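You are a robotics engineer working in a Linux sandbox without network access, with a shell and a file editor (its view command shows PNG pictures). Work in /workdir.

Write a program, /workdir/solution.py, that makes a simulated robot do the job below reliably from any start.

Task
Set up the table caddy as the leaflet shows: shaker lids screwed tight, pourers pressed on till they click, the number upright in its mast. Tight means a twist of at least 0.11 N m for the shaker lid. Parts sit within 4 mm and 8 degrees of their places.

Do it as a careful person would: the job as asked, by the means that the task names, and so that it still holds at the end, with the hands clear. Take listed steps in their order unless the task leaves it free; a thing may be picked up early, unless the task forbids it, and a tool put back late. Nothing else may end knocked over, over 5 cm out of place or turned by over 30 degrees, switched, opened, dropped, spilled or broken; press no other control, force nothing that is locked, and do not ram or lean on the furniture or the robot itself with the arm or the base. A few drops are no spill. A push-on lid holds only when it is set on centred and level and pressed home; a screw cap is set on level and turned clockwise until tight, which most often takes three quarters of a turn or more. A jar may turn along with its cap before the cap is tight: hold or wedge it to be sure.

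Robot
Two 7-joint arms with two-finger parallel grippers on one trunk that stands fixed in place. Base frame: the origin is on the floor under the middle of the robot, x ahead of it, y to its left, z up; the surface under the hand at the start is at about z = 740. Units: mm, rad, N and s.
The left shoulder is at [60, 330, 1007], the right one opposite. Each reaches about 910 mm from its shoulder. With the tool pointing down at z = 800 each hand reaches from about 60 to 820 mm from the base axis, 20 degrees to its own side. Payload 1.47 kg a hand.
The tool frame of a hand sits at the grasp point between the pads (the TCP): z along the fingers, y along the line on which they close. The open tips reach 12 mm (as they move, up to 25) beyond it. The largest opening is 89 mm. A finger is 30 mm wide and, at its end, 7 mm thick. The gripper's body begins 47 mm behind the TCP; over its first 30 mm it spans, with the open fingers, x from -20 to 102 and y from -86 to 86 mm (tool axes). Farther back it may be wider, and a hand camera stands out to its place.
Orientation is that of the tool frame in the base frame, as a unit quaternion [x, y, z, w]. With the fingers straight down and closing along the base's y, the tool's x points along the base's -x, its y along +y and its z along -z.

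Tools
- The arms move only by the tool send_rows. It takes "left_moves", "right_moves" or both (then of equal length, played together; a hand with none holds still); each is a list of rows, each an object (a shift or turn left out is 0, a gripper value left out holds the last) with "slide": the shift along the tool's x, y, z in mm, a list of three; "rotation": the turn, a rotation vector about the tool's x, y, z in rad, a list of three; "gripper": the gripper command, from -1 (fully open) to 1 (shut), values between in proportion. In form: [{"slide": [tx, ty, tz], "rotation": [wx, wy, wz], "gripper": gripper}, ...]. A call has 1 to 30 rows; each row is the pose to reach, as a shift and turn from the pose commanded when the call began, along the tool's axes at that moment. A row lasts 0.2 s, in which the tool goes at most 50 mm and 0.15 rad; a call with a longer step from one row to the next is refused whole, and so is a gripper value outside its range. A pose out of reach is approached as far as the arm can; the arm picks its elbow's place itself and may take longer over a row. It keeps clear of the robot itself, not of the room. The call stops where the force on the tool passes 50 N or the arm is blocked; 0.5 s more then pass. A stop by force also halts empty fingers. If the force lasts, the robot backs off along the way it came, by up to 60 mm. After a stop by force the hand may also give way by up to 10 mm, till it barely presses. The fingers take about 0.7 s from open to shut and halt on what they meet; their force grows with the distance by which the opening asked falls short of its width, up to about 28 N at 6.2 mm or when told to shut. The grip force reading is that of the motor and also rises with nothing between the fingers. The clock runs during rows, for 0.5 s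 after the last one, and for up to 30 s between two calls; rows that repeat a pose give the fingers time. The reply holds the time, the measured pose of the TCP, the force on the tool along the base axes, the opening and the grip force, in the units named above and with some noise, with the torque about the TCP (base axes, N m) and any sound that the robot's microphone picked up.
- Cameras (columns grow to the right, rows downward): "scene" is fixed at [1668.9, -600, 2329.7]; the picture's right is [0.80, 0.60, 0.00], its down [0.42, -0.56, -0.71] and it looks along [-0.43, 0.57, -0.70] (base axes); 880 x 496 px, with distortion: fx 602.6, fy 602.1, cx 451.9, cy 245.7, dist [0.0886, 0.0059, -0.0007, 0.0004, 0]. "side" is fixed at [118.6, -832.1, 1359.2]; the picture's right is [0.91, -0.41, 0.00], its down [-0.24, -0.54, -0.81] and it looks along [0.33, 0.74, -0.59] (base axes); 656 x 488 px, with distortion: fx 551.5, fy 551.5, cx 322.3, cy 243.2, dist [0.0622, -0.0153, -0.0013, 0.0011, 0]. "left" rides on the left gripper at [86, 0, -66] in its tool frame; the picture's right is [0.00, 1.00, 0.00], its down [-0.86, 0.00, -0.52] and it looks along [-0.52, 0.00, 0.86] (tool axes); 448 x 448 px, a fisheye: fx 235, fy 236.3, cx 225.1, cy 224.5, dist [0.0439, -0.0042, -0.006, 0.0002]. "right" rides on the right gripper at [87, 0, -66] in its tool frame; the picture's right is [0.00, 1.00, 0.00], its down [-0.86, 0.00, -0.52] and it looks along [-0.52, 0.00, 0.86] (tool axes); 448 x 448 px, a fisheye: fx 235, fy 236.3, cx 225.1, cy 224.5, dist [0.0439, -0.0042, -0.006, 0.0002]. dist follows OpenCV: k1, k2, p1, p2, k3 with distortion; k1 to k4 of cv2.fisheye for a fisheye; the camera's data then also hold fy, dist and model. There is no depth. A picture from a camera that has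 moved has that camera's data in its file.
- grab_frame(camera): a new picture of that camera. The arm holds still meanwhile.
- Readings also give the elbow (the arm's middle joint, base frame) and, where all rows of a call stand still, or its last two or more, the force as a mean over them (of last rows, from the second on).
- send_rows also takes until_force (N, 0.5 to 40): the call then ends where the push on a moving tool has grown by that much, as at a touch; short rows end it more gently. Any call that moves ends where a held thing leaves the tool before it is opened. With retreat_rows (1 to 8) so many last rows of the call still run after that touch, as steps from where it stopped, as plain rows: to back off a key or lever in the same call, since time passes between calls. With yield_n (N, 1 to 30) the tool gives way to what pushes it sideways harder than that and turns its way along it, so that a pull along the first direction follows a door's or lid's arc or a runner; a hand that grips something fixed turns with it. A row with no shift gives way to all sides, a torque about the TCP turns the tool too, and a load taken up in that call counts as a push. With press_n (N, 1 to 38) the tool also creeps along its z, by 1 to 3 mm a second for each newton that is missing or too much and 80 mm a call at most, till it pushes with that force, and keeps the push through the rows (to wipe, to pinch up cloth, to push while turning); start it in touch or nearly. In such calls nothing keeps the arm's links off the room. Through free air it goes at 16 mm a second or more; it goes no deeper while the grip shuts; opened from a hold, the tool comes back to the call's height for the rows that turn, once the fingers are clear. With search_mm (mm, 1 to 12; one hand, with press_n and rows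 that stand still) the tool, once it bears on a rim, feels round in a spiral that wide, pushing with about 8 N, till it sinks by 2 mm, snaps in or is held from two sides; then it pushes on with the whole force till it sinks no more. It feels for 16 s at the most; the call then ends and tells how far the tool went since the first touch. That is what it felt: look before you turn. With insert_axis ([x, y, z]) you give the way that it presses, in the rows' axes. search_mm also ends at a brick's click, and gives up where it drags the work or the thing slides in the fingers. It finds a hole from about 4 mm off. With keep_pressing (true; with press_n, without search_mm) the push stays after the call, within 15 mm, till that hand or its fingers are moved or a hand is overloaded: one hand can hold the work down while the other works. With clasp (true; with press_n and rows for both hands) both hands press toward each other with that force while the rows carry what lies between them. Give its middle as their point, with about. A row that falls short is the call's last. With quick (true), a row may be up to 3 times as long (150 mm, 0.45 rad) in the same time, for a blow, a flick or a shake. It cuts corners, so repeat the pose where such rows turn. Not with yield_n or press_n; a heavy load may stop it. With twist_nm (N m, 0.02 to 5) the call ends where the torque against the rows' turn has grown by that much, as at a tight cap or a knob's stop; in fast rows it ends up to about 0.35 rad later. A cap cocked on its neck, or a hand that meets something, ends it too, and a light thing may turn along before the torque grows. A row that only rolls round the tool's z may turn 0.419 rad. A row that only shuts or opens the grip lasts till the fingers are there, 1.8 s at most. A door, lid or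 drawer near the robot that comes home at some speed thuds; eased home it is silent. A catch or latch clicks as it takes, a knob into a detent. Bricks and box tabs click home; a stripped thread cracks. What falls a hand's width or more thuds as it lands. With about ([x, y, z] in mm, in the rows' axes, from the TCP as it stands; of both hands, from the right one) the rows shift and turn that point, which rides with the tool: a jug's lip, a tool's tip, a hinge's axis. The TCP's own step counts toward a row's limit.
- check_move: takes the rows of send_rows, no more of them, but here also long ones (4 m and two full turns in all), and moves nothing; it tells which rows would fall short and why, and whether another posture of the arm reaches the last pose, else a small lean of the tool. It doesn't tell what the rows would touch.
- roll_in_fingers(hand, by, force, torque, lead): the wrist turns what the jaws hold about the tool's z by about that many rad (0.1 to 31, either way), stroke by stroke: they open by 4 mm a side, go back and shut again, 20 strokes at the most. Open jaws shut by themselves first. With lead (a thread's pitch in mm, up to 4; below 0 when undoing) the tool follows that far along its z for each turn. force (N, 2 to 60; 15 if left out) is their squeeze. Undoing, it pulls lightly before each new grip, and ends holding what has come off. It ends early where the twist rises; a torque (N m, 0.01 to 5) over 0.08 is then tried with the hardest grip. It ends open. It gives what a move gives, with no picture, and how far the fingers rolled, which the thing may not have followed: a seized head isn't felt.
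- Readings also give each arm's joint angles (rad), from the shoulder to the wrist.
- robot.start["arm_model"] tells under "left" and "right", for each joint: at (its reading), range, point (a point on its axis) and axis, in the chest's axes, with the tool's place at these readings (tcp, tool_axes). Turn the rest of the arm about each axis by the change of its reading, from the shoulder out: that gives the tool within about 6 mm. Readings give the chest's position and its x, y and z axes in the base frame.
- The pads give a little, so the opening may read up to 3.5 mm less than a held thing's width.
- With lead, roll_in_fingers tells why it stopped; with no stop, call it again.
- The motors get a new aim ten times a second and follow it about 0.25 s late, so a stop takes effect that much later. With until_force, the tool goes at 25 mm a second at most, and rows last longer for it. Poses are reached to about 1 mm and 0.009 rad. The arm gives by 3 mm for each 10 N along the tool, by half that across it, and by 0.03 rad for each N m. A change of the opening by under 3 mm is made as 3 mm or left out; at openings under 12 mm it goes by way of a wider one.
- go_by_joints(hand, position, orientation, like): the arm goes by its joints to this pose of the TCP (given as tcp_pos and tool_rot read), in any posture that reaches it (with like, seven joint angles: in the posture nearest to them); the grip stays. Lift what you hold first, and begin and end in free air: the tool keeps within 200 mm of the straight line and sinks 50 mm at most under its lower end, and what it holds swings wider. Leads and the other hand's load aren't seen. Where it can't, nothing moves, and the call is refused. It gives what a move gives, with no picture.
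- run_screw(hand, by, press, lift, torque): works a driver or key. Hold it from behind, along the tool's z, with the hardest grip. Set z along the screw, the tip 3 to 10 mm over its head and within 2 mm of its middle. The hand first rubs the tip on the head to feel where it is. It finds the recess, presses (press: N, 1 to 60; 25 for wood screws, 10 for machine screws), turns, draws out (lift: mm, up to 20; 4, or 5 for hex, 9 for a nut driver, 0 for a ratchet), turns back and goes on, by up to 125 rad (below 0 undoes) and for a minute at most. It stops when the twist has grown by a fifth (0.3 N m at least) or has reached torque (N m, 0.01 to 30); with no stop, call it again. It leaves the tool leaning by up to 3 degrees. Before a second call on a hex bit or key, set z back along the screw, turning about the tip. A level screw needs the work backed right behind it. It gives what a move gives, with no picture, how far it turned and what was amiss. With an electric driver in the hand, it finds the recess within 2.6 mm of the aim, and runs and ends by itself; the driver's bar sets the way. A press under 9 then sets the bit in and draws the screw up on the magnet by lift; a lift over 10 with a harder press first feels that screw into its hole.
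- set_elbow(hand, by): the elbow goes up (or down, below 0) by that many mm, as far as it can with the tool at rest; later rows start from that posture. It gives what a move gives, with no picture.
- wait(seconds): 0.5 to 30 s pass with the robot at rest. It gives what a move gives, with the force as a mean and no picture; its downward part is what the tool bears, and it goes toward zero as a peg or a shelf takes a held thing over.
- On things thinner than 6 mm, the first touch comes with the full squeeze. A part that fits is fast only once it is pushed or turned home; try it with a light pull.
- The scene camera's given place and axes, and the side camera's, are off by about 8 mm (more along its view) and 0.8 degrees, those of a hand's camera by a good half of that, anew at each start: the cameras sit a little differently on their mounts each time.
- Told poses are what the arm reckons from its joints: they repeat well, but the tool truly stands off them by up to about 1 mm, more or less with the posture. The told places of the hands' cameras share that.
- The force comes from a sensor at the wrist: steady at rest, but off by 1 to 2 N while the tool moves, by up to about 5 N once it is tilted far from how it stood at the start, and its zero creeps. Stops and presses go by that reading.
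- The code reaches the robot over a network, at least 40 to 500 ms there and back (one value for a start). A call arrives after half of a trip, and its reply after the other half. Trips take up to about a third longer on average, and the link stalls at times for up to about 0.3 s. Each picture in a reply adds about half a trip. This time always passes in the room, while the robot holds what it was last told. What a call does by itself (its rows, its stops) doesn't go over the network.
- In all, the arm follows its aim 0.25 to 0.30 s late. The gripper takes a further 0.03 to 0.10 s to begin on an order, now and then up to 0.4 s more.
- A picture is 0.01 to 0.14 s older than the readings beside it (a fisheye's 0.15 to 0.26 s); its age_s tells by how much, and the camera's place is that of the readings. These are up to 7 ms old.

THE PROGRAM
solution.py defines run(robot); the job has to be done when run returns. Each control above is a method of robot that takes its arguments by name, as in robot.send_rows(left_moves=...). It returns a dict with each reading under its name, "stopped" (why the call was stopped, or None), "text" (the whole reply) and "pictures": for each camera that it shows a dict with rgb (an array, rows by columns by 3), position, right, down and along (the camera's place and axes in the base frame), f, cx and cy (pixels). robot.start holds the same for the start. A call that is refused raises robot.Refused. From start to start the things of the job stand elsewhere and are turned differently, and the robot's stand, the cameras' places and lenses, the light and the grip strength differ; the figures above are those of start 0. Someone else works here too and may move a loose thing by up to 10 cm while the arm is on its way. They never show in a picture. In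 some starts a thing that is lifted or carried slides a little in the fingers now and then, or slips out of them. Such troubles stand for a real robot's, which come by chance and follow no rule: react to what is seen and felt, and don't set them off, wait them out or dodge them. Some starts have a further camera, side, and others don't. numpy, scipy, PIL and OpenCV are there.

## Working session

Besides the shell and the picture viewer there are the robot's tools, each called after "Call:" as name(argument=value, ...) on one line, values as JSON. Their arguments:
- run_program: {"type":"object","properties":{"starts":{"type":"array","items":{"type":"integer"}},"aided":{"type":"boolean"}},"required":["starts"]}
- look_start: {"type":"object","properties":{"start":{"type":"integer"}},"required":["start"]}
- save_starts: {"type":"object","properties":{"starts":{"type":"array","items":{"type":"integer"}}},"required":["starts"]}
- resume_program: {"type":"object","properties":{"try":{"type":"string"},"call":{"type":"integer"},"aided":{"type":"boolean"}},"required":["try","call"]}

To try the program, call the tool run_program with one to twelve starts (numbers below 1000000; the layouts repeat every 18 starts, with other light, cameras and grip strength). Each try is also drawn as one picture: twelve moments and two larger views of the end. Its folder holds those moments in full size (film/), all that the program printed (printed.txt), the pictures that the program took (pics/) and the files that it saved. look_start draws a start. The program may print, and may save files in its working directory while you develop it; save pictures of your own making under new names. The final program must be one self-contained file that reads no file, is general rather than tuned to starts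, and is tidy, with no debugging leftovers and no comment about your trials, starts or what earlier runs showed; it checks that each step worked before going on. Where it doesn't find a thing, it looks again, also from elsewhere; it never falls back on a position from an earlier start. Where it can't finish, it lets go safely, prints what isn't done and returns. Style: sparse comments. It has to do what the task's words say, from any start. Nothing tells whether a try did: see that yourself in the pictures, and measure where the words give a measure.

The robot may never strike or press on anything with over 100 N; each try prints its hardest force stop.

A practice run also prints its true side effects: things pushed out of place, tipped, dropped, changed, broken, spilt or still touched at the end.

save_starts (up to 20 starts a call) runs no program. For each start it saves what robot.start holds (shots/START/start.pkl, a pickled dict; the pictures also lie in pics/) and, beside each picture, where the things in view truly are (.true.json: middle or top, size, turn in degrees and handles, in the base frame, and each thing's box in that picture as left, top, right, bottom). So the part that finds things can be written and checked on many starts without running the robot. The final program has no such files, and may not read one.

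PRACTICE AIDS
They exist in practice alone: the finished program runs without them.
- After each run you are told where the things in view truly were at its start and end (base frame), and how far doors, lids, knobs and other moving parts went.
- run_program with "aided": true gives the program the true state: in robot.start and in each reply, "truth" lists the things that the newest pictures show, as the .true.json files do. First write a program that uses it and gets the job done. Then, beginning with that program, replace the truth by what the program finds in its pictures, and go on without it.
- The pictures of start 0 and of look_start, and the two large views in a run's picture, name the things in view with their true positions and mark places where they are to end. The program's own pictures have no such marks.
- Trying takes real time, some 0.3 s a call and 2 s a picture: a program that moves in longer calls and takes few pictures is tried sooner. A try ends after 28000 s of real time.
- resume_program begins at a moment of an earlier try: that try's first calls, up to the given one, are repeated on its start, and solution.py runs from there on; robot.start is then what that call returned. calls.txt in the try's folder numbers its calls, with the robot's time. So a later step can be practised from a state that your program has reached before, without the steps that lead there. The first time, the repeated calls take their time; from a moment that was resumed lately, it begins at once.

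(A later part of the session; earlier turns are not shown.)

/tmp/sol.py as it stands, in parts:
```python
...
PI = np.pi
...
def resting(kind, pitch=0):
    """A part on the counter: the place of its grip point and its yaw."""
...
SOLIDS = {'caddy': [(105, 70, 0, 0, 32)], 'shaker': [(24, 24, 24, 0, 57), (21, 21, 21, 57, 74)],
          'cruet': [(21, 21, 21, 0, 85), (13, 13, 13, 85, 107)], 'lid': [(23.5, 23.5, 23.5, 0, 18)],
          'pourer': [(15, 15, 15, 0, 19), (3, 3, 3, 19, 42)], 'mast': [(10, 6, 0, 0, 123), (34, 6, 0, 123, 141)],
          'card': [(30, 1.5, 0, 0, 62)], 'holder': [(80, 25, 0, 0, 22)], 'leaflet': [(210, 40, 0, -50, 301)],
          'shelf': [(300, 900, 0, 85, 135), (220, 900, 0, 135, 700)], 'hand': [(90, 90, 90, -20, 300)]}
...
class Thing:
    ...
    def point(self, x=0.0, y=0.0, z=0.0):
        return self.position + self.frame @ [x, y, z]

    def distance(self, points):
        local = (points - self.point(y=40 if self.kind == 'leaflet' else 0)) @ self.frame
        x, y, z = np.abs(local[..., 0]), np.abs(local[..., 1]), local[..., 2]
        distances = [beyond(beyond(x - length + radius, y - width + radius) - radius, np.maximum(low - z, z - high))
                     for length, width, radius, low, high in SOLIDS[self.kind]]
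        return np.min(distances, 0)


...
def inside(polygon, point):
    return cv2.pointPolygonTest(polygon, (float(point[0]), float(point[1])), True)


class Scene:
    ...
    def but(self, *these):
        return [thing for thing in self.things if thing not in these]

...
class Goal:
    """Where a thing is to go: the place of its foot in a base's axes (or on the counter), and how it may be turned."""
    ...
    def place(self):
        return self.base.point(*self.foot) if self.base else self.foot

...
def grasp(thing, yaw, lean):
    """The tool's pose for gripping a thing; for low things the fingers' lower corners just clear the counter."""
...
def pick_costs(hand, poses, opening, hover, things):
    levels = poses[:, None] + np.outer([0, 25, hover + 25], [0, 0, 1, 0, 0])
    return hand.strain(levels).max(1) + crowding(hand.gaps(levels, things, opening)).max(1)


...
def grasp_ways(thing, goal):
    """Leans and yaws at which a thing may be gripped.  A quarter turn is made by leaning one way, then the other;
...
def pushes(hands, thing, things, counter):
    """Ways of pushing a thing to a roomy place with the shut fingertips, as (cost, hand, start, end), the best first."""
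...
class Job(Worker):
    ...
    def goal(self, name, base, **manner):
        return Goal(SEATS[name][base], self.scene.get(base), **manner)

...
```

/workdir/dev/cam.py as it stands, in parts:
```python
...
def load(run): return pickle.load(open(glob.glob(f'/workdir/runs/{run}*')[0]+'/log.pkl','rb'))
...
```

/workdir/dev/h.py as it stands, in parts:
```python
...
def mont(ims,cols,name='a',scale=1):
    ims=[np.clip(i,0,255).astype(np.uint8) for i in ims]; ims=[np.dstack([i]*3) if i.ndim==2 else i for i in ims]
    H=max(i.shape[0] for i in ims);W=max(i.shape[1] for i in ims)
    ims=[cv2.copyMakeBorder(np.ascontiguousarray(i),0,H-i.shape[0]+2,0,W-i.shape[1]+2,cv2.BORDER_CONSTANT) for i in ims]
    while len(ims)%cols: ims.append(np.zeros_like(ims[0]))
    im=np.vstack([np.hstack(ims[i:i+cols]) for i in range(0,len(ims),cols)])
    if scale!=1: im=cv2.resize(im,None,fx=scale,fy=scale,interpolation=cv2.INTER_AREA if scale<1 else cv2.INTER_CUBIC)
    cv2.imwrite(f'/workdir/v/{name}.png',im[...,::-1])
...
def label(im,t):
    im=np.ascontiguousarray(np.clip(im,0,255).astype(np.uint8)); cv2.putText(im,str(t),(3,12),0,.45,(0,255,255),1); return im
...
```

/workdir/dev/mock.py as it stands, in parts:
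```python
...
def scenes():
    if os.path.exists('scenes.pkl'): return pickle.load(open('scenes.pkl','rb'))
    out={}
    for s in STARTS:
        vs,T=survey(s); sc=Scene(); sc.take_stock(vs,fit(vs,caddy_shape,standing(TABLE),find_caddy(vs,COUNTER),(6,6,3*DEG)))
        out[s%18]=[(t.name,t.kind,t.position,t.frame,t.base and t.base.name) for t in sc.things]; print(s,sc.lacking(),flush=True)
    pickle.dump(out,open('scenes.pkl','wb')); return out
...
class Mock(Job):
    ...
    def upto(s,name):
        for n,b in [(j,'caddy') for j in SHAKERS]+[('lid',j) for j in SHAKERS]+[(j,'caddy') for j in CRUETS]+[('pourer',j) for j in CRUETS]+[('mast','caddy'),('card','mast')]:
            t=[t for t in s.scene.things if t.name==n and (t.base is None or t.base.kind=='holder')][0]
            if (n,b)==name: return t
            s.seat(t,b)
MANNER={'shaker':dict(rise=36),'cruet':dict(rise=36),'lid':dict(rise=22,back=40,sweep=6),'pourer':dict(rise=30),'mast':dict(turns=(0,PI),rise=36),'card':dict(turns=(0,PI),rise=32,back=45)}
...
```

```bash
cd /workdir/dev && cat > /tmp/m2.py <<'E'
from mock import *
SC=scenes(); rng=np.random.default_rng(3); C=[]
for s in range(18):
  for rep in range(2):
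    for name,pitch in((('lid','herbs'),180),(('pourer','vinegar'),116),(('pourer','vinegar'),90)):
        job=Mock(SC[s]); t=job.upto(name); a=t.position[:2]; t.base=None; goal=job.goal(*name,**MANNER[t.kind])
        for _ in range(2000):
            t.position,t.frame=resting(t.kind,pitch)(np.r_[a+rng.uniform(0,1)*(goal.place[:2]-a)+rng.normal(0,45,2),rng.uniform(0,2*PI)])
            pts=np.array([t.point(z=z) for z in np.linspace(0,SOLIDS[t.kind][-1][4],6)]); rr=np.array([15,15,15,3,3,3]) if t.kind=='pourer' else 23.5
            g=min((x.distance(pts)-rr).min() for x in job.scene.but(t))
            if 0<g<15 and inside(job.scene.counter,t.position)>-30: break
        ok=any(np.isfinite(pick_costs(h,grasp(t,y,l),t.jaws,50,job.scene.but(t))).any() for h in job.hands for l,y in grasp_ways(t,Goal(0,pitch=pitch)))
        if not ok: C.append((s,name,t.position,t.frame))
pickle.dump(C,open('/tmp/hard.pkl','wb')); print(len(C),'of',108)
E
cat > /tmp/m3.py <<'E'
from mock import *
SC=scenes(); C=pickle.load(open('/tmp/hard.pkl','rb')); ims=[]; n=0; t0=time.time()
for k,(s,name,p,F) in enumerate(C):
    job=Mock(SC[s]); t=job.upto(name); t.base=None; t.position,t.frame=p,F
    ps=pushes(job.hands,t,job.scene.but(t),job.scene.counter); n+=bool(ps)
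    if not ps or len(sys.argv)>1:
        x,y=np.meshgrid(np.arange(150,-150,-1.5)+p[0],np.arange(150,-150,-1.5)+p[1],indexing='ij'); im=np.zeros(x.shape+(3,))
        for z in(745,765,790,825,880):
            P=np.dstack([x,y,0*x+z]); im+=45*(np.min([o.distance(P) for o in job.scene.but(t)],0)<0)[...,None]
        for z in(742,746,750,755): im[t.distance(np.dstack([x,y,0*x+z]))<0]=(255,60,60)
        uv=lambda q:(int((150+p[1]-q[1])/1.5),int((150+p[0]-q[0])/1.5)); im=np.ascontiguousarray(im.astype(np.uint8))
        cv2.polylines(im,[np.array([uv(q[0]) for q in job.scene.counter])],True,(0,120,0))
        if ps: cv2.arrowedLine(im,uv(ps[0][2]),uv(ps[0][3]),(255,255,0))
        ims.append(label(im,f'{k} L{s}'+(' %.0f'%ps[0][0] if ps else '')))
print(n,'of',len(C),(time.time()-t0)/len(C)); mont(ims,8)
E
export PYTHONPATH=.:$PYTHONPATH; python3 /tmp/m2.py; python3 /tmp/m3.py
```

```text
51 of 108
25 of 51 0.2710297808927648
```

View /workdir/v/a.png

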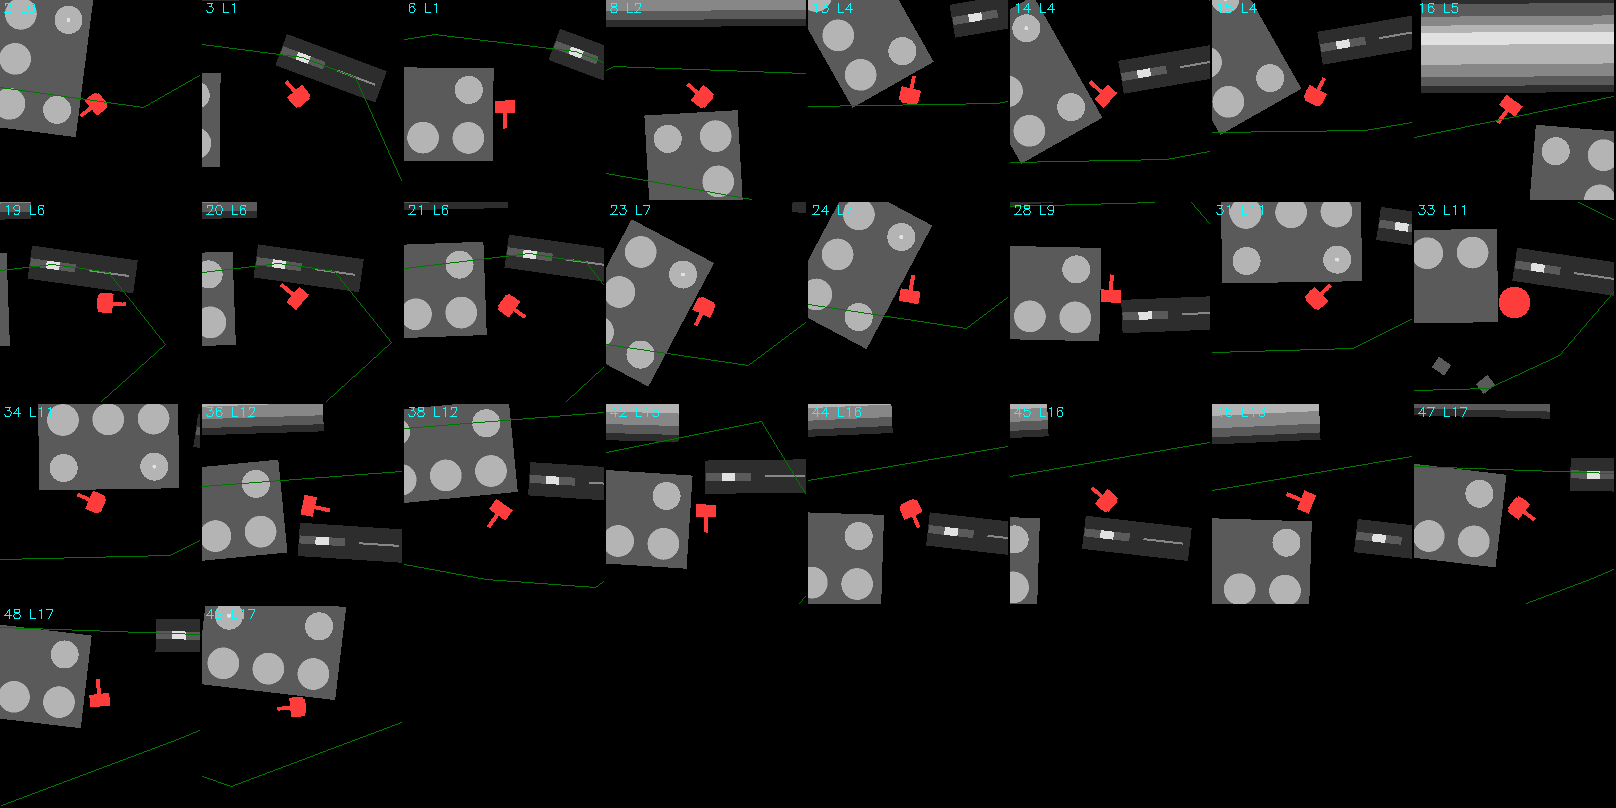

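```bash
cd /workdir && wc -l src/* && cat src/10_base* src/20_view* src/25_fit*
```

```text
   72 src/10_base.py
  141 src/20_view.py
   79 src/25_fit.py
  201 src/30_models.py
  223 src/35_find.py
  276 src/40_hand.py
  188 src/50_scene.py
  153 src/60_plan.py
  243 src/70_moves.py
  309 src/80_job.py
 1885 total
"""Sets up the table caddy: shakers, lids, cruets, pourers, mast and number card.

Lengths are in mm, angles in rad.  A tool pose is (x, y, z, yaw, lean): yaw is the way in which the
hand camera stands out and lean tips the fingers toward that side.  The jaws close level, unless a
sixth value banks the tool.
"""
from dataclasses import dataclass, replace
from itertools import product

import cv2
import numpy as np
from scipy import ndimage
from scipy.optimize import least_squares
from scipy.spatial.transform import Rotation

PI = np.pi
DEG = PI / 180
TABLE = 740.0
OPEN = 88.8
UP = np.array([0.0, 0.0, 1.0])
YAWS = np.arange(-180, 180, 10) * DEG


class Trouble(Exception):
    """A step did not work out and may be tried again."""


class Lost(Trouble):
    def __init__(self, thing):
        super().__init__(f'the {thing.name} is not where it was')


def wrap(angle, period=2 * PI):
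    return (angle + period / 2) % period - period / 2


def heading(yaw):
    return np.stack([np.cos(yaw), np.sin(yaw), np.zeros_like(yaw)], -1)


def axes(yaw, lean=0.0, bank=0.0):
    """Tool axes as columns; works on arrays too."""
    yaw, lean, bank = (np.asarray(angle, float)[..., None] for angle in np.broadcast_arrays(yaw, lean, bank))
    ahead, right = heading(yaw[..., 0]), heading(yaw[..., 0] - PI / 2)
    right, up = np.cos(bank) * right - np.sin(bank) * UP, np.cos(bank) * UP + np.sin(bank) * right
    return np.stack([np.cos(lean) * ahead + np.sin(lean) * up, right, np.sin(lean) * ahead - np.cos(lean) * up], -1)


def tool_of(poses):
    return axes(*np.moveaxis(poses[..., 3:], -1, 0))


def angles_of(tool):
    return np.array([np.arctan2(tool[0, 1], -tool[1, 1]), np.arctan2(tool[2, 0], -tool[2, 2]), -np.arcsin(tool[2, 1])])


def spin(yaw):
    return np.stack([heading(yaw), heading(yaw + PI / 2), UP], -1)


def shifted(pose, shift):
    return np.concatenate([pose[..., :3] + shift, pose[..., 3:]], -1)


def raised(pose, by):
    return shifted(pose, by * UP)


def canted(pose, pivot, way, angle):
    """The pose tipped about a pivot toward a level direction."""
    turn = Rotation.from_rotvec(np.cross(UP, way) * angle).as_matrix()
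    return np.r_[pivot + turn @ (pose[:3] - pivot), angles_of(turn @ tool_of(pose))]


# ---------------------------------------------------------------- pictures

def fingertip(opening):
    return np.sqrt(55 ** 2 - (opening / 2 - 9) ** 2) - 30


def finger_prisms(opening):
    """Corners of the convex pieces of both fingers, in tool axes."""
    pad = [(0, 0), (7.5, 0), (7.5, -38), (0, -38)]
    back = [(7, -12), (13, -12), (22, -42), (0, -52), (0, -38)]
    link = [(0, -45), (22, -38), (42, -54), (42, -76), (-12, -76)]
    return [np.array([(x, side * (opening / 2 + y), fingertip(opening) + z) for y, z in piece for x in (-15, 15)])
            for piece in (pad, back, link) for side in (-1, 1)]


class View:
    """A picture of a hand's fisheye, with the geometry to measure in it."""

    def __init__(self, picture, tcp, tool, opening, mount):
        self.rgb = picture['rgb'].astype(np.float32)
        self.white = np.ones(3, np.float32)
        self.tcp, self.tool = tcp, tool
        frame = np.array([picture['right'], picture['down'], picture['along']], float).T
        self.told = np.array(picture['position'], float), Rotation.from_matrix(frame).as_matrix()
        self.focal = np.array([picture['f'], picture['fy']])
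        self.centre = np.array([picture['cx'], picture['cy']])
        self.dist = np.array(picture['dist'])
        self.correct(mount)
        self.free = np.zeros(self.rgb.shape[:2], np.uint8)
        cv2.circle(self.free, tuple(self.centre.astype(int).tolist()), 236, 1, -1)
        self.free[:3] = self.free[:, :3] = self.free[:, -3:] = self.free[352:] = 0
        for corners in finger_prisms(opening):
            hull = cv2.convexHull(self.project(tcp + corners @ tool.T).astype(np.int32))
            cv2.fillConvexPoly(self.free, hull, 0)
            cv2.polylines(self.free, [hull], True, 0, 18)

    def correct(self, mount):
        """Applies the camera's mounting error: a shift in mm and a turn in hundredths of a rad."""
        place, frame = self.told
        self.eye = place + frame @ mount[:3]
        self.frame = frame @ Rotation.from_rotvec(mount[3:] / 100).as_matrix()

    def project(self, points):
        q = (points - self.eye) @ self.frame
        off = np.hypot(q[..., 0], q[..., 1]) + 1e-9
        angle = np.minimum(np.arctan2(off, q[..., 2]), 1.45)
        bent = angle * np.polyval(np.r_[self.dist[::-1], 1], angle ** 2)
        return q[..., :2] * (bent / off)[..., None] * self.focal + self.centre

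    def read(self, pixels):
        """Colours at these pixels, with the counter as white, and whether the gripper leaves them free."""
        grid = pixels.reshape(-1, pixels.shape[-2], 2).astype(np.float32)
        colour = cv2.remap(self.rgb, grid, None, cv2.INTER_CUBIC) / self.white
        free = cv2.remap(self.free, grid, None, cv2.INTER_NEAREST) > 0
        return np.maximum(colour, 0).reshape(*pixels.shape[:-1], 3), free.reshape(pixels.shape[:-1])

    def colours(self, points):
        return self.read(self.project(points))

    def counter_colours(self):
        x, y = np.meshgrid(*[np.arange(-240, 241, 12.0) + middle for middle in self.eye[:2] - 50 * self.tool[:2, 0]])
        colour, free = self.colours(np.dstack([x, y, np.full_like(x, TABLE)]))
        colour = colour[free] * self.white if free.any() else self.rgb.reshape(-1, 3)
        low, high = np.percentile(colour.sum(1), (50, 85))
        return colour[(colour.sum(1) >= low) & (colour.sum(1) <= high)]

    def balance(self, tint):
        self.white = (tint * np.median(self.counter_colours() / tint)).astype(np.float32)


def ring(radius, z=0.0, centre=(0, 0), step=3.0):
    """Points and tangents of a level circle."""
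    angle = np.linspace(0, 2 * PI, max(12, int(2 * PI * radius / step)), endpoint=False)
    return np.stack([np.array([*centre, z]) + radius * heading(angle), heading(angle + PI / 2)], 1)


def line(start, end, step=3.0):
    start, end = np.array(start, float), np.array(end, float)
    length = np.linalg.norm(end - start)
    count = max(2, int(length / step))
    points = start + np.outer((np.arange(count) + 0.5) / count, end - start)
    return np.stack([points, np.tile((end - start) / length, (count, 1))], 1)


def oblong(length, width, z=0.0, centre=(0, 0), step=3.0):
    corners = [(centre[0] + a * length / 2, centre[1] + b * width / 2, z)
               for a, b in ((1, 1), (-1, 1), (-1, -1), (1, -1))]
    return np.vstack([line(a, b, step) for a, b in zip(corners, corners[1:] + corners[:1])])


def placed(edges, position, frame):
    return edges @ frame.T + np.array([position, np.zeros(3)])


class Plan:
    """The pictures laid over each other on a level plane; what lies in that plane stays sharp."""

    def __init__(self, views, z, low, high, step=2.0):
        self.z, self.step = z, step
        x, y = np.meshgrid(np.arange(low[0], high[0], step), np.arange(low[1], high[1], step))
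        self.points = np.dstack([x, y, np.full_like(x, z)])
        colours, edges, weights = [], 0, []
        for view in views:
            colour, free = view.colours(self.points)
            rise = np.maximum(view.eye[2] - z, 1) / np.linalg.norm(self.points - view.eye, axis=2)
            weight = ndimage.minimum_filter(free, 5) * np.clip((rise - 0.45) / 0.35, 0, 1)
            smooth = cv2.GaussianBlur(np.log(colour + 0.15), (0, 0), 0.8)
            slope = np.gradient(smooth, axis=1) + 1j * np.gradient(smooth, axis=0)
            edges = edges + weight * (slope ** 2).sum(2) / ((np.abs(slope) ** 2).sum(2) + 0.05 ** 2)
            colours.append(colour)
            weights.append(weight)
        self.colours, self.weights = np.array(colours), np.array(weights, np.float32)
        self.edges = edges / (self.weights.sum(0) + 0.5)

    def share(self, test):
        """For each cell, the share of the pictures in which its colour passes the test."""
        return (test(self.colours) * self.weights).sum(0) / (self.weights.sum(0) + 0.3)

    def stamp(self, points, values):
        size = int(np.abs(points[:, :2]).max() / self.step) + 2
        cells = np.round(points[:, :2] / self.step).astype(int) + size
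        kernel = np.zeros((2 * size + 1, 2 * size + 1), np.float32)
        np.add.at(kernel, (cells[:, 1], cells[:, 0]), values / len(points))
        return kernel

    def mean(self, layer, points, values=1.0):
        return cv2.filter2D(layer.astype(np.float32), -1, self.stamp(points, values), borderType=cv2.BORDER_CONSTANT)

    def match(self, edges):
        """How well the edges in the plane follow this outline, for each place of it."""
        way = -(edges[:, 1, 0] + 1j * edges[:, 1, 1]) ** 2
        return self.mean(self.edges.real, edges[:, 0], way.real) + self.mean(self.edges.imag, edges[:, 0], way.imag)

    def peaks(self, score, count, apart):
        score = score.copy()
        for _ in range(count):
            cell = np.unravel_index(np.argmax(score), score.shape)
            yield cell, score[cell]
            score[np.linalg.norm(self.points - self.points[cell], axis=2) < apart] = -np.inf


# ---------------------------------------------------------------- fitting outlines to pictures

class Trace:
    """The contrast across each point of an outline, within so many pixels of where it is expected."""

    STEP = 0.5

    def __init__(self, view, edges, reach, hidden=None):
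        self.at = view.project(edges[:, 0])
        along = view.project(edges[:, 0] + edges[:, 1]) - self.at
        along /= np.linalg.norm(along, axis=1, keepdims=True) + 1e-9
        self.normal = along[:, ::-1] * [1, -1]
        self.offsets = np.arange(-reach, reach + 0.1, self.STEP)
        across = self.at[:, None] + self.offsets[:, None] * self.normal[:, None]
        colour, free = view.read(np.array([across + side * along[:, None] for side in (-1.5, 0, 1.5)]))
        colour = colour.mean(0)
        slope = ndimage.gaussian_filter1d(colour, 1.5, axis=1, order=1, mode='nearest') / self.STEP
        level = ndimage.gaussian_filter1d(colour.mean(2), 5, axis=1, mode='nearest') + 0.15
        self.size = np.linalg.norm(slope, axis=2)
        self.free = free[1] & ~hidden(edges[:, 0], view)[:, None] if hidden else free[1]
        self.strength = self.free * self.size / (self.size + 0.07 * level)
        self.seen = self.free[:, len(self.offsets) // 2]

    def support(self, shifts):
        """Sum of the contrast met when the points are shifted by so many pixels (points by trials)."""
        ridge = self.strength - 0.6 * ndimage.uniform_filter1d(self.strength, 13, axis=1, mode='nearest')
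        cells = np.clip(np.rint((shifts - self.offsets[0]) / self.STEP).astype(int), 0, len(self.offsets) - 1)
        return np.take_along_axis(np.where(self.free, ridge, 0.1), cells, 1).sum(0)

    def nearest(self, within):
        """Offset and weight of the best edge near each point."""
        left, here, right = self.size[:, :-2], self.size[:, 1:-1], self.size[:, 2:]
        nearness = np.clip(1 - (self.offsets[1:-1] / within) ** 2, 0, 1)
        merit = (here > left) * (here >= right) * self.strength[:, 1:-1] * nearness
        rows, best = np.arange(len(merit)), merit.argmax(1)
        left, here, right = left[rows, best], here[rows, best], right[rows, best]
        fraction = np.clip(0.5 * (left - right) / np.minimum(left - 2 * here + right, -1e-9), -1, 1)
        return self.offsets[best + 1] + fraction * self.STEP, merit[rows, best] ** 2


@dataclass
class Fit:
    values: np.ndarray
    score: float
    seen: float
    position: np.ndarray
    frame: np.ndarray


def fit(views, shape, pose, start, span, hidden=None):
    """Moves a shape, standing at pose(values), onto the edges of the pictures, within start +- span."""
    values, span = np.array(start, float), np.array(span, float)

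    def trace(reach=None):
        position, frame = pose(values)
        nudged = [pose(values + nudge) for nudge in np.diag(span / 100)]
        traces, slopes = [], []
        for view in views:
            local = shape((view.eye - position) @ frame)
            edges = placed(local, position, frame)
            moved = np.stack([view.project(p + local[:, 0] @ f.T) - view.project(edges[:, 0]) for p, f in nudged], 2) * 100
            wide = reach or min(np.ceil(np.percentile(np.linalg.norm(moved, axis=1).sum(1), 90)) + 4, 70)
            traces.append(Trace(view, edges, wide, hidden))
            slopes.append(np.einsum('nik,ni->nk', moved, traces[-1].normal))
        return traces, slopes

    traces, slopes = trace()
    counts = np.clip(np.percentile(np.abs(np.vstack(slopes)), 85, axis=0) / 0.7, 1, 12000 ** (1 / len(span)) / 2)
    trials = np.stack(np.meshgrid(*[np.linspace(-1, 1, 2 * int(n) + 1) for n in counts]), -1).reshape(-1, len(span))
    values += span * trials[np.argmax(sum(t.support(s @ trials.T) for t, s in zip(traces, slopes)))]
    for within in (3.0, 2.0, 1.5, 1.5):
        traces, slopes = trace(6)
        offsets, weights = np.hstack([t.nearest(within) for t in traces])
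        slope = np.vstack(slopes)
        values += span * np.linalg.solve(slope.T * weights @ slope + 2 * np.eye(len(span)), slope.T * weights @ offsets)
    seen = np.hstack([t.seen for t in traces])
    return Fit(values, np.sqrt(weights).sum() / max(seen.sum(), 15), seen.mean() * len(views), *pose(values))
```

```bash
cd /workdir && cat src/30_models* src/35_find*
```

```text
# ---------------------------------------------------------------- shapes, each as the edges seen from an eye

CADDY_TOP = TABLE + 32
WELLS = {'cheese': (-68, -35), 'chili': (0, -35), 'herbs': (68, -35), 'oil': (-68, 37), 'vinegar': (68, 37)}
SHAKERS, CRUETS = ('cheese', 'chili', 'herbs'), ('oil', 'vinegar')
JARS, FLAT = ('shaker', 'cruet'), ('mast', 'card')
SOCKET = (0, 37)
# Where a part can sit: on what, and where its foot then is.
SEATS = {**{jar: {'caddy': (*well, 8)} for jar, well in WELLS.items()},
         'lid': dict.fromkeys(SHAKERS, (0, 0, 62)), 'pourer': dict.fromkeys(CRUETS, (0, 0, 94)),
         'mast': {'holder': (-45, 0, 5), 'caddy': (*SOCKET, 8)}, 'card': {'holder': (40, 0, 5), 'mast': (0, 0, 128)}}
CADDY_RIM = np.vstack([oblong(210, 140, 32, step=5), oblong(21, 13, 32, SOCKET)]
                      + [ring(25 if jar in SHAKERS else 22, 32, well, 4) for jar, well in WELLS.items()])
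LID_HOLES = [(0, 0)] + [tuple(10.5 * heading(k * PI / 4)[:2]) for k in range(8)]


def facing(edges, eye, side=1):
    return edges[side * np.einsum('ni,ni->n', np.cross(edges[:, 1], UP), eye - edges[:, 0]) > 0]


def silhouette(corners, eye, step=2.0):
    """Outline of the convex body with these corners."""
    rays = corners - eye
    along = rays.mean(0) / np.linalg.norm(rays.mean(0))
    across = np.linalg.svd(along[None])[2][1:]
    order = cv2.convexHull((rays @ across.T / (rays @ along)[:, None]).astype(np.float32), returnPoints=False)[:, 0]
    return np.vstack([line(a, b, step) for a, b in zip(corners[order], corners[np.roll(order, -1)])])


def round_body(*profile):
    return np.vstack([ring(radius, z)[:, 0] for radius, z in profile])


def block(length, width, low, high):
    return np.array([(a * length / 2, b * width / 2, z) for a in (-1, 1) for b in (-1, 1) for z in (low, high)])


def flanks(profile, eye):
    edges = silhouette(round_body(*profile), eye)
    return edges[np.abs(edges[:, 1, 2]) > 0.3]


LID_BODY = round_body((23.5, 0), (23.5, 13), (22, 16), (15, 18))
LABELS = {'shaker': (24.15, 22, 50), 'cruet': (21.15, 33.6, 67.6)}
FILLINGS = {'shaker': round_body((21.5, 4), (21.2, 52), (18.2, 63), (18, 66.5)),
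            'cruet': round_body((18.5, 3.5), (18.7, 71.5), (12, 82.5))}


def caddy_shape(eye):
    return np.vstack([CADDY_RIM, facing(oblong(210, 140, step=10), eye)])


def label_shape(eye, kind):
    radius, low, high = LABELS[kind]
    borders = [facing(ring(radius, z, step=2), eye) for z in (low, high)]
    return np.vstack(borders + [flanks([(radius, low), (radius, high)], eye)])


def shaker_shape(eye):
    return np.vstack([ring(18.35, 66.5, step=1.5), label_shape(eye, 'shaker')])


def cruet_shape(eye):
    shoulder = [facing(ring(21, 71), eye, -1)] if eye[2] > 83 + 2 * np.hypot(*eye[:2]) else []
    return np.vstack([ring(12.5, 83, step=1.5), label_shape(eye, 'cruet')] + shoulder)


def lying_jar_shape(eye, kind):
    _, low, high = LABELS[kind]
    filling = silhouette(FILLINGS[kind], eye)
    return np.vstack([filling[(filling[:, 0, 2] < low - 1) | (filling[:, 0, 2] > high + 1)], label_shape(eye, kind)])


def lid_shape(eye):
    return np.vstack([ring(2.3, 18.3, hole) for hole in LID_HOLES] + [silhouette(LID_BODY, eye, 3)])


def cup_shape(eye):
    """A lid that is not upright."""
    rim = [ring(22.5, step=3)] if eye[2] < 0 else []
    return np.vstack(rim + [silhouette(LID_BODY, eye, 3)])


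def pourer_shape(eye):
    return np.vstack([silhouette(round_body((14.8, 0), (14.8, 15.6), (9.3, 19.7)), eye), flanks([(3.2, 24), (2.1, 42)], eye)])


def end_edges(eye, x, width, heights):
    """The short edges across a flat thing's near end, densely, as they alone tell where it is along its length."""
    x = np.copysign(x, eye[0])
    return [line((x, -width / 2, z), (x, width / 2, z), width / 9) for z in heights if abs(eye[0]) > abs(x) + 2 * abs(eye[1])]


def mast_shape(eye):
    post = np.vstack([silhouette(block(20, 12, 0, 123), eye, 3), *end_edges(eye, 10, 10, [0])])
    rays = eye - post[:, 0]
    by_head = post[:, 0] + rays * (141 - post[:, 0, 2:]) / np.maximum(rays[:, 2:], 1)
    slot = [oblong(62, 4, 141, step=2)] if eye[2] > 141 + 2 * abs(eye[1]) else []
    return np.vstack([silhouette(block(68, 12, 123, 141), eye), *end_edges(eye, 34, 10, (123, 141)), *slot,
                      post[(post[:, 0, 2] < 121) & (np.abs(by_head[:, :2]) > (34, 6)).any(1)]])


def card_shape(eye):
    return np.vstack([silhouette(block(60, 3, 0, 62), eye), *end_edges(eye, 30, 2, (0, 62))])


def holder_shape(eye):
    return np.vstack([oblong(160, 50, 22, step=4), facing(oblong(160, 50, step=8), eye)])


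def standing(z, yaw=0.0):
    return lambda v: (np.array([v[0], v[1], z]), spin(v[2] if len(v) > 2 else yaw))


def resting(kind, pitch=0):
    """A part on the counter: the place of its grip point and its yaw."""
    def pose(values):
        yaw = values[2] if len(values) > 2 else 0.0
        frame = spin(yaw + PI / 2) @ Rotation.from_rotvec([pitch * DEG, 0, 0]).as_matrix() if pitch else spin(yaw)
        foot = values[:2] - GRIP_HEIGHT[kind] * frame[:2, 2]
        return np.r_[foot, TABLE + RESTS[kind][pitch]], frame
    return pose


def leaflet_shape(eye):
    return oblong(420, 300.7, step=8)[..., [0, 2, 1]] + [(0, 0, 150.3), (0, 0, 0)]


def leaning(values):
    """The leaflet's face: the middle of its lower edge and the way it runs."""
    return np.array([*values[:2], TABLE]), spin(values[2]) @ Rotation.from_rotvec([-28.2 * DEG, 0, 0]).as_matrix()


SHAPES = {'caddy': caddy_shape, 'shaker': shaker_shape, 'cruet': cruet_shape, 'lid': lid_shape, 'pourer': pourer_shape,
          'mast': mast_shape, 'card': card_shape, 'holder': holder_shape, 'leaflet': leaflet_shape}
# Upright prisms in a thing's own axes: half length, half width, corner radius, bottom, top.
SOLIDS = {'caddy': [(105, 70, 0, 0, 32)], 'shaker': [(24, 24, 24, 0, 57), (21, 21, 21, 57, 74)],
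          'cruet': [(21, 21, 21, 0, 85), (13, 13, 13, 85, 107)], 'lid': [(23.5, 23.5, 23.5, 0, 18)],
          'pourer': [(15, 15, 15, 0, 19), (3, 3, 3, 19, 42)], 'mast': [(10, 6, 0, 0, 123), (34, 6, 0, 123, 141)],
          'card': [(30, 1.5, 0, 0, 62)], 'holder': [(80, 25, 0, 0, 22)], 'leaflet': [(210, 40, 0, -50, 301)],
          'shelf': [(300, 900, 0, 85, 135), (220, 900, 0, 135, 700)], 'hand': [(90, 90, 90, -20, 300)]}
WIDTHS = {'shaker': 48, 'cruet': 41.5, 'lid': 46.7, 'pourer': 29.8, 'mast': 12, 'card': 3}
GRIP_HEIGHT = {'shaker': 51, 'cruet': 70, 'lid': 7, 'pourer': 8, 'mast': 130, 'card': 48}
# How a part can rest: the angle of its axis from the upright in degrees, and the height of its foot then.
RESTS = {'shaker': {0: 0, 90: 24}, 'cruet': {0: 0, 90: 21}, 'lid': {0: 0, 90: 23.5, 180: 18.3},
         'pourer': {0: 0, 90: 15, 116: 20.2}, 'mast': {0: 0, 90: 6}, 'card': {0: 0, 90: 1.5}}


def shape_of(kind, pitch):
    if pitch and kind in JARS:
        return lambda eye: lying_jar_shape(eye, kind)
    return cup_shape if pitch and kind == 'lid' else SHAPES[kind]


@dataclass(eq=False)
class Thing:
    name: str
    kind: str
    position: np.ndarray
    frame: np.ndarray
    base: object = None
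    closed: bool = False

    @property
    def pitch(self):
        """The angle of the rest that is nearest to how it is now."""
        return max(RESTS.get(self.kind, [0]), key=lambda pitch: -abs(np.cos(pitch * DEG) - self.frame[2, 2]))

    @property
    def lying(self):
        return 0 < self.pitch < 180

    @property
    def yaw(self):
        way = self.frame[:, 2 if self.lying else 0]
        return np.arctan2(way[1], way[0])

    @property
    def width(self):
        """Between the jaws; a flat thing that lies is gripped by its ends."""
        return 2 * SOLIDS[self.kind][-1][0] if self.kind in FLAT and self.lying else WIDTHS[self.kind]

    @property
    def jaws(self):
        return min(self.width + (24 if self.kind in FLAT else 19), OPEN)

    def point(self, x=0.0, y=0.0, z=0.0):
        return self.position + self.frame @ [x, y, z]

    def distance(self, points):
        local = (points - self.point(y=40 if self.kind == 'leaflet' else 0)) @ self.frame
        x, y, z = np.abs(local[..., 0]), np.abs(local[..., 1]), local[..., 2]
        distances = [beyond(beyond(x - length + radius, y - width + radius) - radius, np.maximum(low - z, z - high))
                     for length, width, radius, low, high in SOLIDS[self.kind]]
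        return np.min(distances, 0)


def beyond(a, b):
    return np.sqrt(np.maximum(a, 0) ** 2 + np.maximum(b, 0) ** 2) + np.minimum(np.maximum(a, b), 0)


# ---------------------------------------------------------------- finding things

def redness(colour):
    return np.log((colour[..., 0] + 0.05) / (colour[..., 1] + 0.05))


def yellowness(colour):
    return np.log((colour[..., 1] + 0.05) / (colour[..., 2] + 0.05))


def black(colour):
    return (colour.max(-1) < 0.45) & (np.abs(redness(colour)) < 0.2)


def showing(views, point):
    return [view for view in views if view.colours(point[None])[1].all()] or views


def nearest_views(views, point, count=5):
    point = np.array(point, float)
    return sorted(showing(views, point), key=lambda view: np.linalg.norm((view.eye - point) * [1, 1, 0.5]))[:count]


def jar_name(views, jar, kind):
    """Tells a jar by the colour of its label, in the pictures that face it best."""
    radius, heights = {'shaker': (24, (26, 29, 43, 46)), 'cruet': (21, (37, 40, 61, 64))}[kind]
    middle = jar.position + np.mean(heights) * jar.frame[:, 2]

    def size(view):
        eye = (view.eye - middle) @ jar.frame
        return np.hypot(*eye[:2]) / (eye @ eye)

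    samples = [np.zeros((1, 3))]
    for view in sorted(showing(views, middle), key=size)[-5:]:
        eye = (view.eye - middle) @ jar.frame
        near_side = radius * heading(np.arctan2(eye[1], eye[0]) + np.linspace(-0.7, 0.7, 9))
        colour, free = view.colours(jar.position + np.vstack([near_side + z * UP for z in heights]) @ jar.frame.T)
        samples.append(colour[free])
    colour = np.median(np.vstack(samples), 0)
    red, yellow, light = redness(colour), yellowness(colour), colour.mean()
    if kind == 'cruet':
        return 'oil' if yellow > 0.6 else 'vinegar' if red > 0.25 and light < 0.42 else None
    return 'chili' if red > 0.4 else 'herbs' if red < -0.16 else 'cheese' if light > 0.36 and yellow < 0.3 else None


def share(views, found, points, test):
    """The share of a thing's points whose colour passes the test."""
    colours = (view.colours(found.position + points @ found.frame.T) for view in views)
    passed = np.hstack([test(colour)[free] for colour, free in colours])
    return passed.sum() / max(len(passed), 1)


def name_of(views, found, kind):
    """What a thing of this kind is by its colours; None if they do not suit it."""
    if kind in JARS:
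        return jar_name(views, found, kind)
    near = nearest_views(views, found.position)
    if kind == 'mast' and share(near, found, line((0, 0, 10), (0, 0, 135))[:, 0], black) < 0.5:
        return None
    if kind == 'card' and share(near, found, line((-26, 0, 55), (26, 0, 55))[:, 0], lambda c: redness(c) > 0.2) < 0.2:
        return None
    return kind


def hole_depth(views, found):
    """How much darker a lid's holes are than the metal on both sides of them."""
    holes = np.array([(*hole, 18.3) for hole in LID_HOLES])
    around = holes + 4.2 * heading(np.arange(6) * PI / 3)[:, None]
    depths = []
    for view in views:
        colour, free = view.colours(found.position + np.vstack([holes[None], around]) @ found.frame.T)
        shade = np.log(colour.mean(2) + 0.1)
        depths += list(((shade[1:4] + shade[4:]).min(0) / 2 - shade[0])[free.all(0)])
    return np.median(depths) if len(depths) > 5 else 0.0


def fit_lid(views, pose, start, span, hidden=None):
    """Fits a lid whose turn is the last of the values; the score includes the darkness of its holes."""
    fits = [fit(views, lid_shape, pose, [*start, turn * DEG], [*span, 8 * DEG], hidden) for turn in (-15, 0, 15)]
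    for found in fits:
        found.score += np.clip(2 * hole_depth(views, found) - 0.2, -0.3, 0.15)
    return max(fits, key=score_of)


def fit_pourer(views, place, span):
    fits = [fit(views, pourer_shape, resting('pourer'), place, (span, span))]
    for pose in resting('pourer', 90), resting('pourer', 116):
        turned = [fit(views, pourer_shape, pose, [*place, turn * PI / 4], (span, span, PI / 8)) for turn in range(8)]
        found = fit(views, pourer_shape, pose, max(turned, key=score_of).values, (2, 2, 6 * DEG))
        past_tip = fit(views, lambda eye: flanks([(2.5, 50), (2.5, 75)], eye), pose, found.values, (1.5, 1.5, DEG))
        fits.append(replace(found, score=found.score + min(0.25 - past_tip.score, 0)))
    best = max(fits, key=score_of)
    best.score += min(share(views, best, ring(7, 8)[:, 0], black) - 0.6, 0)
    return best


def score_of(found):
    return found.score


def best_turn(plan, yaws, score, count=1):
    best, best_yaw = -np.inf, 0.0
    for yaw in yaws:
        scores = score(spin(yaw))
        best, best_yaw = np.maximum(best, scores), np.where(scores > best, yaw, best_yaw)
    return [np.r_[plan.points[cell][:2], best_yaw[cell]] for cell, _ in plan.peaks(best, count, 40)]


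def turns_from(before):
    """The yaws to try for a thing; one that was seen before is not turned end for end."""
    return before.yaw + np.arange(-90, 90, 3) * DEG if before else np.arange(0, 360, 3) * DEG


def find_caddy(views, area, before=None):
    plan = Plan(views, CADDY_TOP, *area, 3.0)
    wood = plan.share(lambda c: (redness(c) > 0.12) & (redness(c) < 0.6) & (yellowness(c) > 0))
    yellow = plan.share(lambda c: yellowness(c) > 0.4)
    inside = np.vstack([oblong(210 - 2 * k, 140 - 2 * k)[:, 0] for k in (5, 15, 30)])
    outside, tag = oblong(245, 175)[:, 0], line((-88, 4, 0), (-48, 4, 0))[:, 0]
    return best_turn(plan, turns_from(before), lambda turn: (
        plan.match(CADDY_RIM @ turn.T) + 0.15 * plan.mean(yellow, tag @ turn.T)
        + 0.4 * (plan.mean(wood, inside @ turn.T) - plan.mean(wood, outside @ turn.T))))[0]


def find_holder(views, area, taken, before=None):
    """The holder's x axis runs from the mast to the card."""
    rim, card, head = (Plan(views, TABLE + z, *area) for z in (22, 67, 146))
    dark, free, laden = head.share(black), ~taken(rim.points), 0.0 if before else 0.5
    bar, around = oblong(60, 6, centre=(-45, 0))[:, 0], oblong(96, 40, centre=(-45, 0))[:, 0]
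    places = best_turn(rim, turns_from(before), lambda turn: free * (
        rim.match(oblong(160, 50) @ turn.T) + laden * card.match(oblong(60, 3, centre=(40, 0)) @ turn.T)
        + laden * (head.mean(dark, bar @ turn.T) - head.mean(dark, around @ turn.T))), 5 if before else 1)
    return max((fit(nearest_views(views, [*place[:2], TABLE]), holder_shape, standing(TABLE), place, (6, 6, 4 * DEG))
                for place in places), key=score_of)


def find_leaflet(views, area):
    plan = Plan(views, TABLE, *area, 4.0)
    paper = plan.share(lambda c: (yellowness(c) < -0.05) & (c.mean(-1) > 0.55))
    edge, behind, before = (line((-200, y, 0), (200, y, 0)) for y in (0, 20, -20))
    ends = np.vstack([line((x, 10, 0), (x, 40, 0))[:, 0] for x in (-225, 225)])
    places = best_turn(plan, np.arange(-120, -59, 2) * DEG, lambda turn: (
        plan.match(edge @ turn.T) + plan.mean(paper, behind[:, 0] @ turn.T) - plan.mean(paper, before[:, 0] @ turn.T)
        - 0.2 * plan.mean(paper, ends @ turn.T)), 3)
    return max((fit(views, leaflet_shape, leaning, place, (8, 30, 2 * DEG)) for place in places), key=score_of)


def find_loose(views, area, kind, taken):
    """Jars, lids or pourers on the counter as (name, fit); taken tells which places other things fill."""
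    plan = Plan(views, TABLE + (66.4 if kind in JARS else 15), *area)
    if kind == 'cruet':
        score = (plan.match(ring(21.1)) + Plan(views, TABLE + 83, *area).match(ring(12.4))) / 2
    elif kind == 'pourer':
        light = plan.share(lambda c: c.mean(-1) > 0.5)
        score = plan.mean(plan.share(black), round_body((2, 0), (5, 0), (8, 0))) + plan.mean(light, ring(28)[:, 0]) - 1
    else:
        score = plan.match(ring(18.3 if kind == 'shaker' else 22.7))
    found = []
    for cell, strength in plan.peaks(np.where(taken(plan.points), -1, score), 7, 30):
        place = plan.points[cell][:2]
        near = nearest_views(views, plan.points[cell], 4)
        if kind == 'lid':
            best = fit_lid(near[:3], standing(TABLE), place, (4, 4))
        elif kind == 'pourer':
            best = fit_pourer(near, place, 5)
        else:
            best = fit(near, SHAPES[kind], standing(TABLE), place, (6, 6))
        found.append((name_of(views, best, kind), replace(best, score=0.7 * best.score + 0.3 * strength)))
    return found


def find_fallen(views, area, kind, taken):
    """Like find_loose, for the rests in which a part only ends up by falling."""
    found = []
    for pitch in [pitch for pitch in RESTS[kind] if pitch or kind in FLAT]:
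        pose, shape = resting(kind, pitch), shape_of(kind, pitch)
        position, frame = pose(np.zeros(3))
        outline = placed(shape(((TABLE + 600) * UP - position) @ frame), position, frame)
        middle = outline[:, 0, 0].mean()
        outline[:, 0, 0] -= middle
        plan = Plan(views, np.percentile(outline[:, 0, 2], 25 if pitch == 90 else 75), *area)
        free = ~taken(plan.points)
        yaws = np.arange(0, 360 if pitch < 180 else 1, 7.5) * DEG
        for x, y, yaw in best_turn(plan, yaws, lambda turn: free * plan.match(outline @ turn.T), 9):
            near = nearest_views(views, (x, y, TABLE + 20), 4)
            ways = product((yaw, yaw + PI), (-13, 0, 13)) if pitch == 90 else [(yaw, 0)]
            starts = [np.array([x, y, way]) + (shift - middle) * heading(way) for way, shift in ways]
            best = max((fit(near, shape, pose, start, (7, 7, 9 * DEG)) for start in starts), key=score_of)
            if not taken(best.position + GRIP_HEIGHT[kind] * best.frame[:, 2]):
                plainness = 0.15 if kind == 'lid' and pitch == 90 else 0.06
                best.score = best.score * min(best.seen / 1.5, 1) - plainness
                found.append((name_of(views, best, kind), best))
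    return found


def calibrate(views, caddy):
    """One camera's mounting error from its pictures of the caddy, with the caddy's place and each picture's misfit."""
    mount, pose = np.zeros(6), standing(TABLE)
    for view in views:
        view.correct(mount)
    places = [fit([view], caddy_shape, pose, caddy, (18, 18, 3 * DEG)).values for view in views]
    for within in (3.0, 2.0, 1.5):
        marks = []
        for view, (position, frame) in zip(views, map(pose, places)):
            local = caddy_shape((view.eye - position) @ frame)
            trace = Trace(view, placed(local, position, frame), 6)
            offsets, weights = trace.nearest(within)
            marks.append((local[:, 0], trace.at + offsets[:, None] * trace.normal, trace.normal * np.sqrt(weights)[:, None]))

        def misfits(values):
            position, frame = pose(values[:3])
            for view, (points, pixels, normals) in zip(views, marks):
                view.correct(values[3:])
                yield ((view.project(position + points @ frame.T) - pixels) * normals).sum(1)

        solved = least_squares(lambda v: np.hstack([*misfits(v), v[3:] / [8, 8, 8, 1.4, 1.4, 1.4]]),
                               np.r_[caddy, mount], loss='soft_l1', f_scale=0.2, x_scale=[1, 1, 0.01] + [1] * 6).x
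        caddy, mount = solved[:3], solved[3:]
        left_over = [np.sqrt((m ** 2).sum() / max((mark[2] ** 2).sum(), 1)) for m, mark in zip(misfits(solved), marks)]
        places = [caddy] * len(views)
    return mount, caddy, left_over
```

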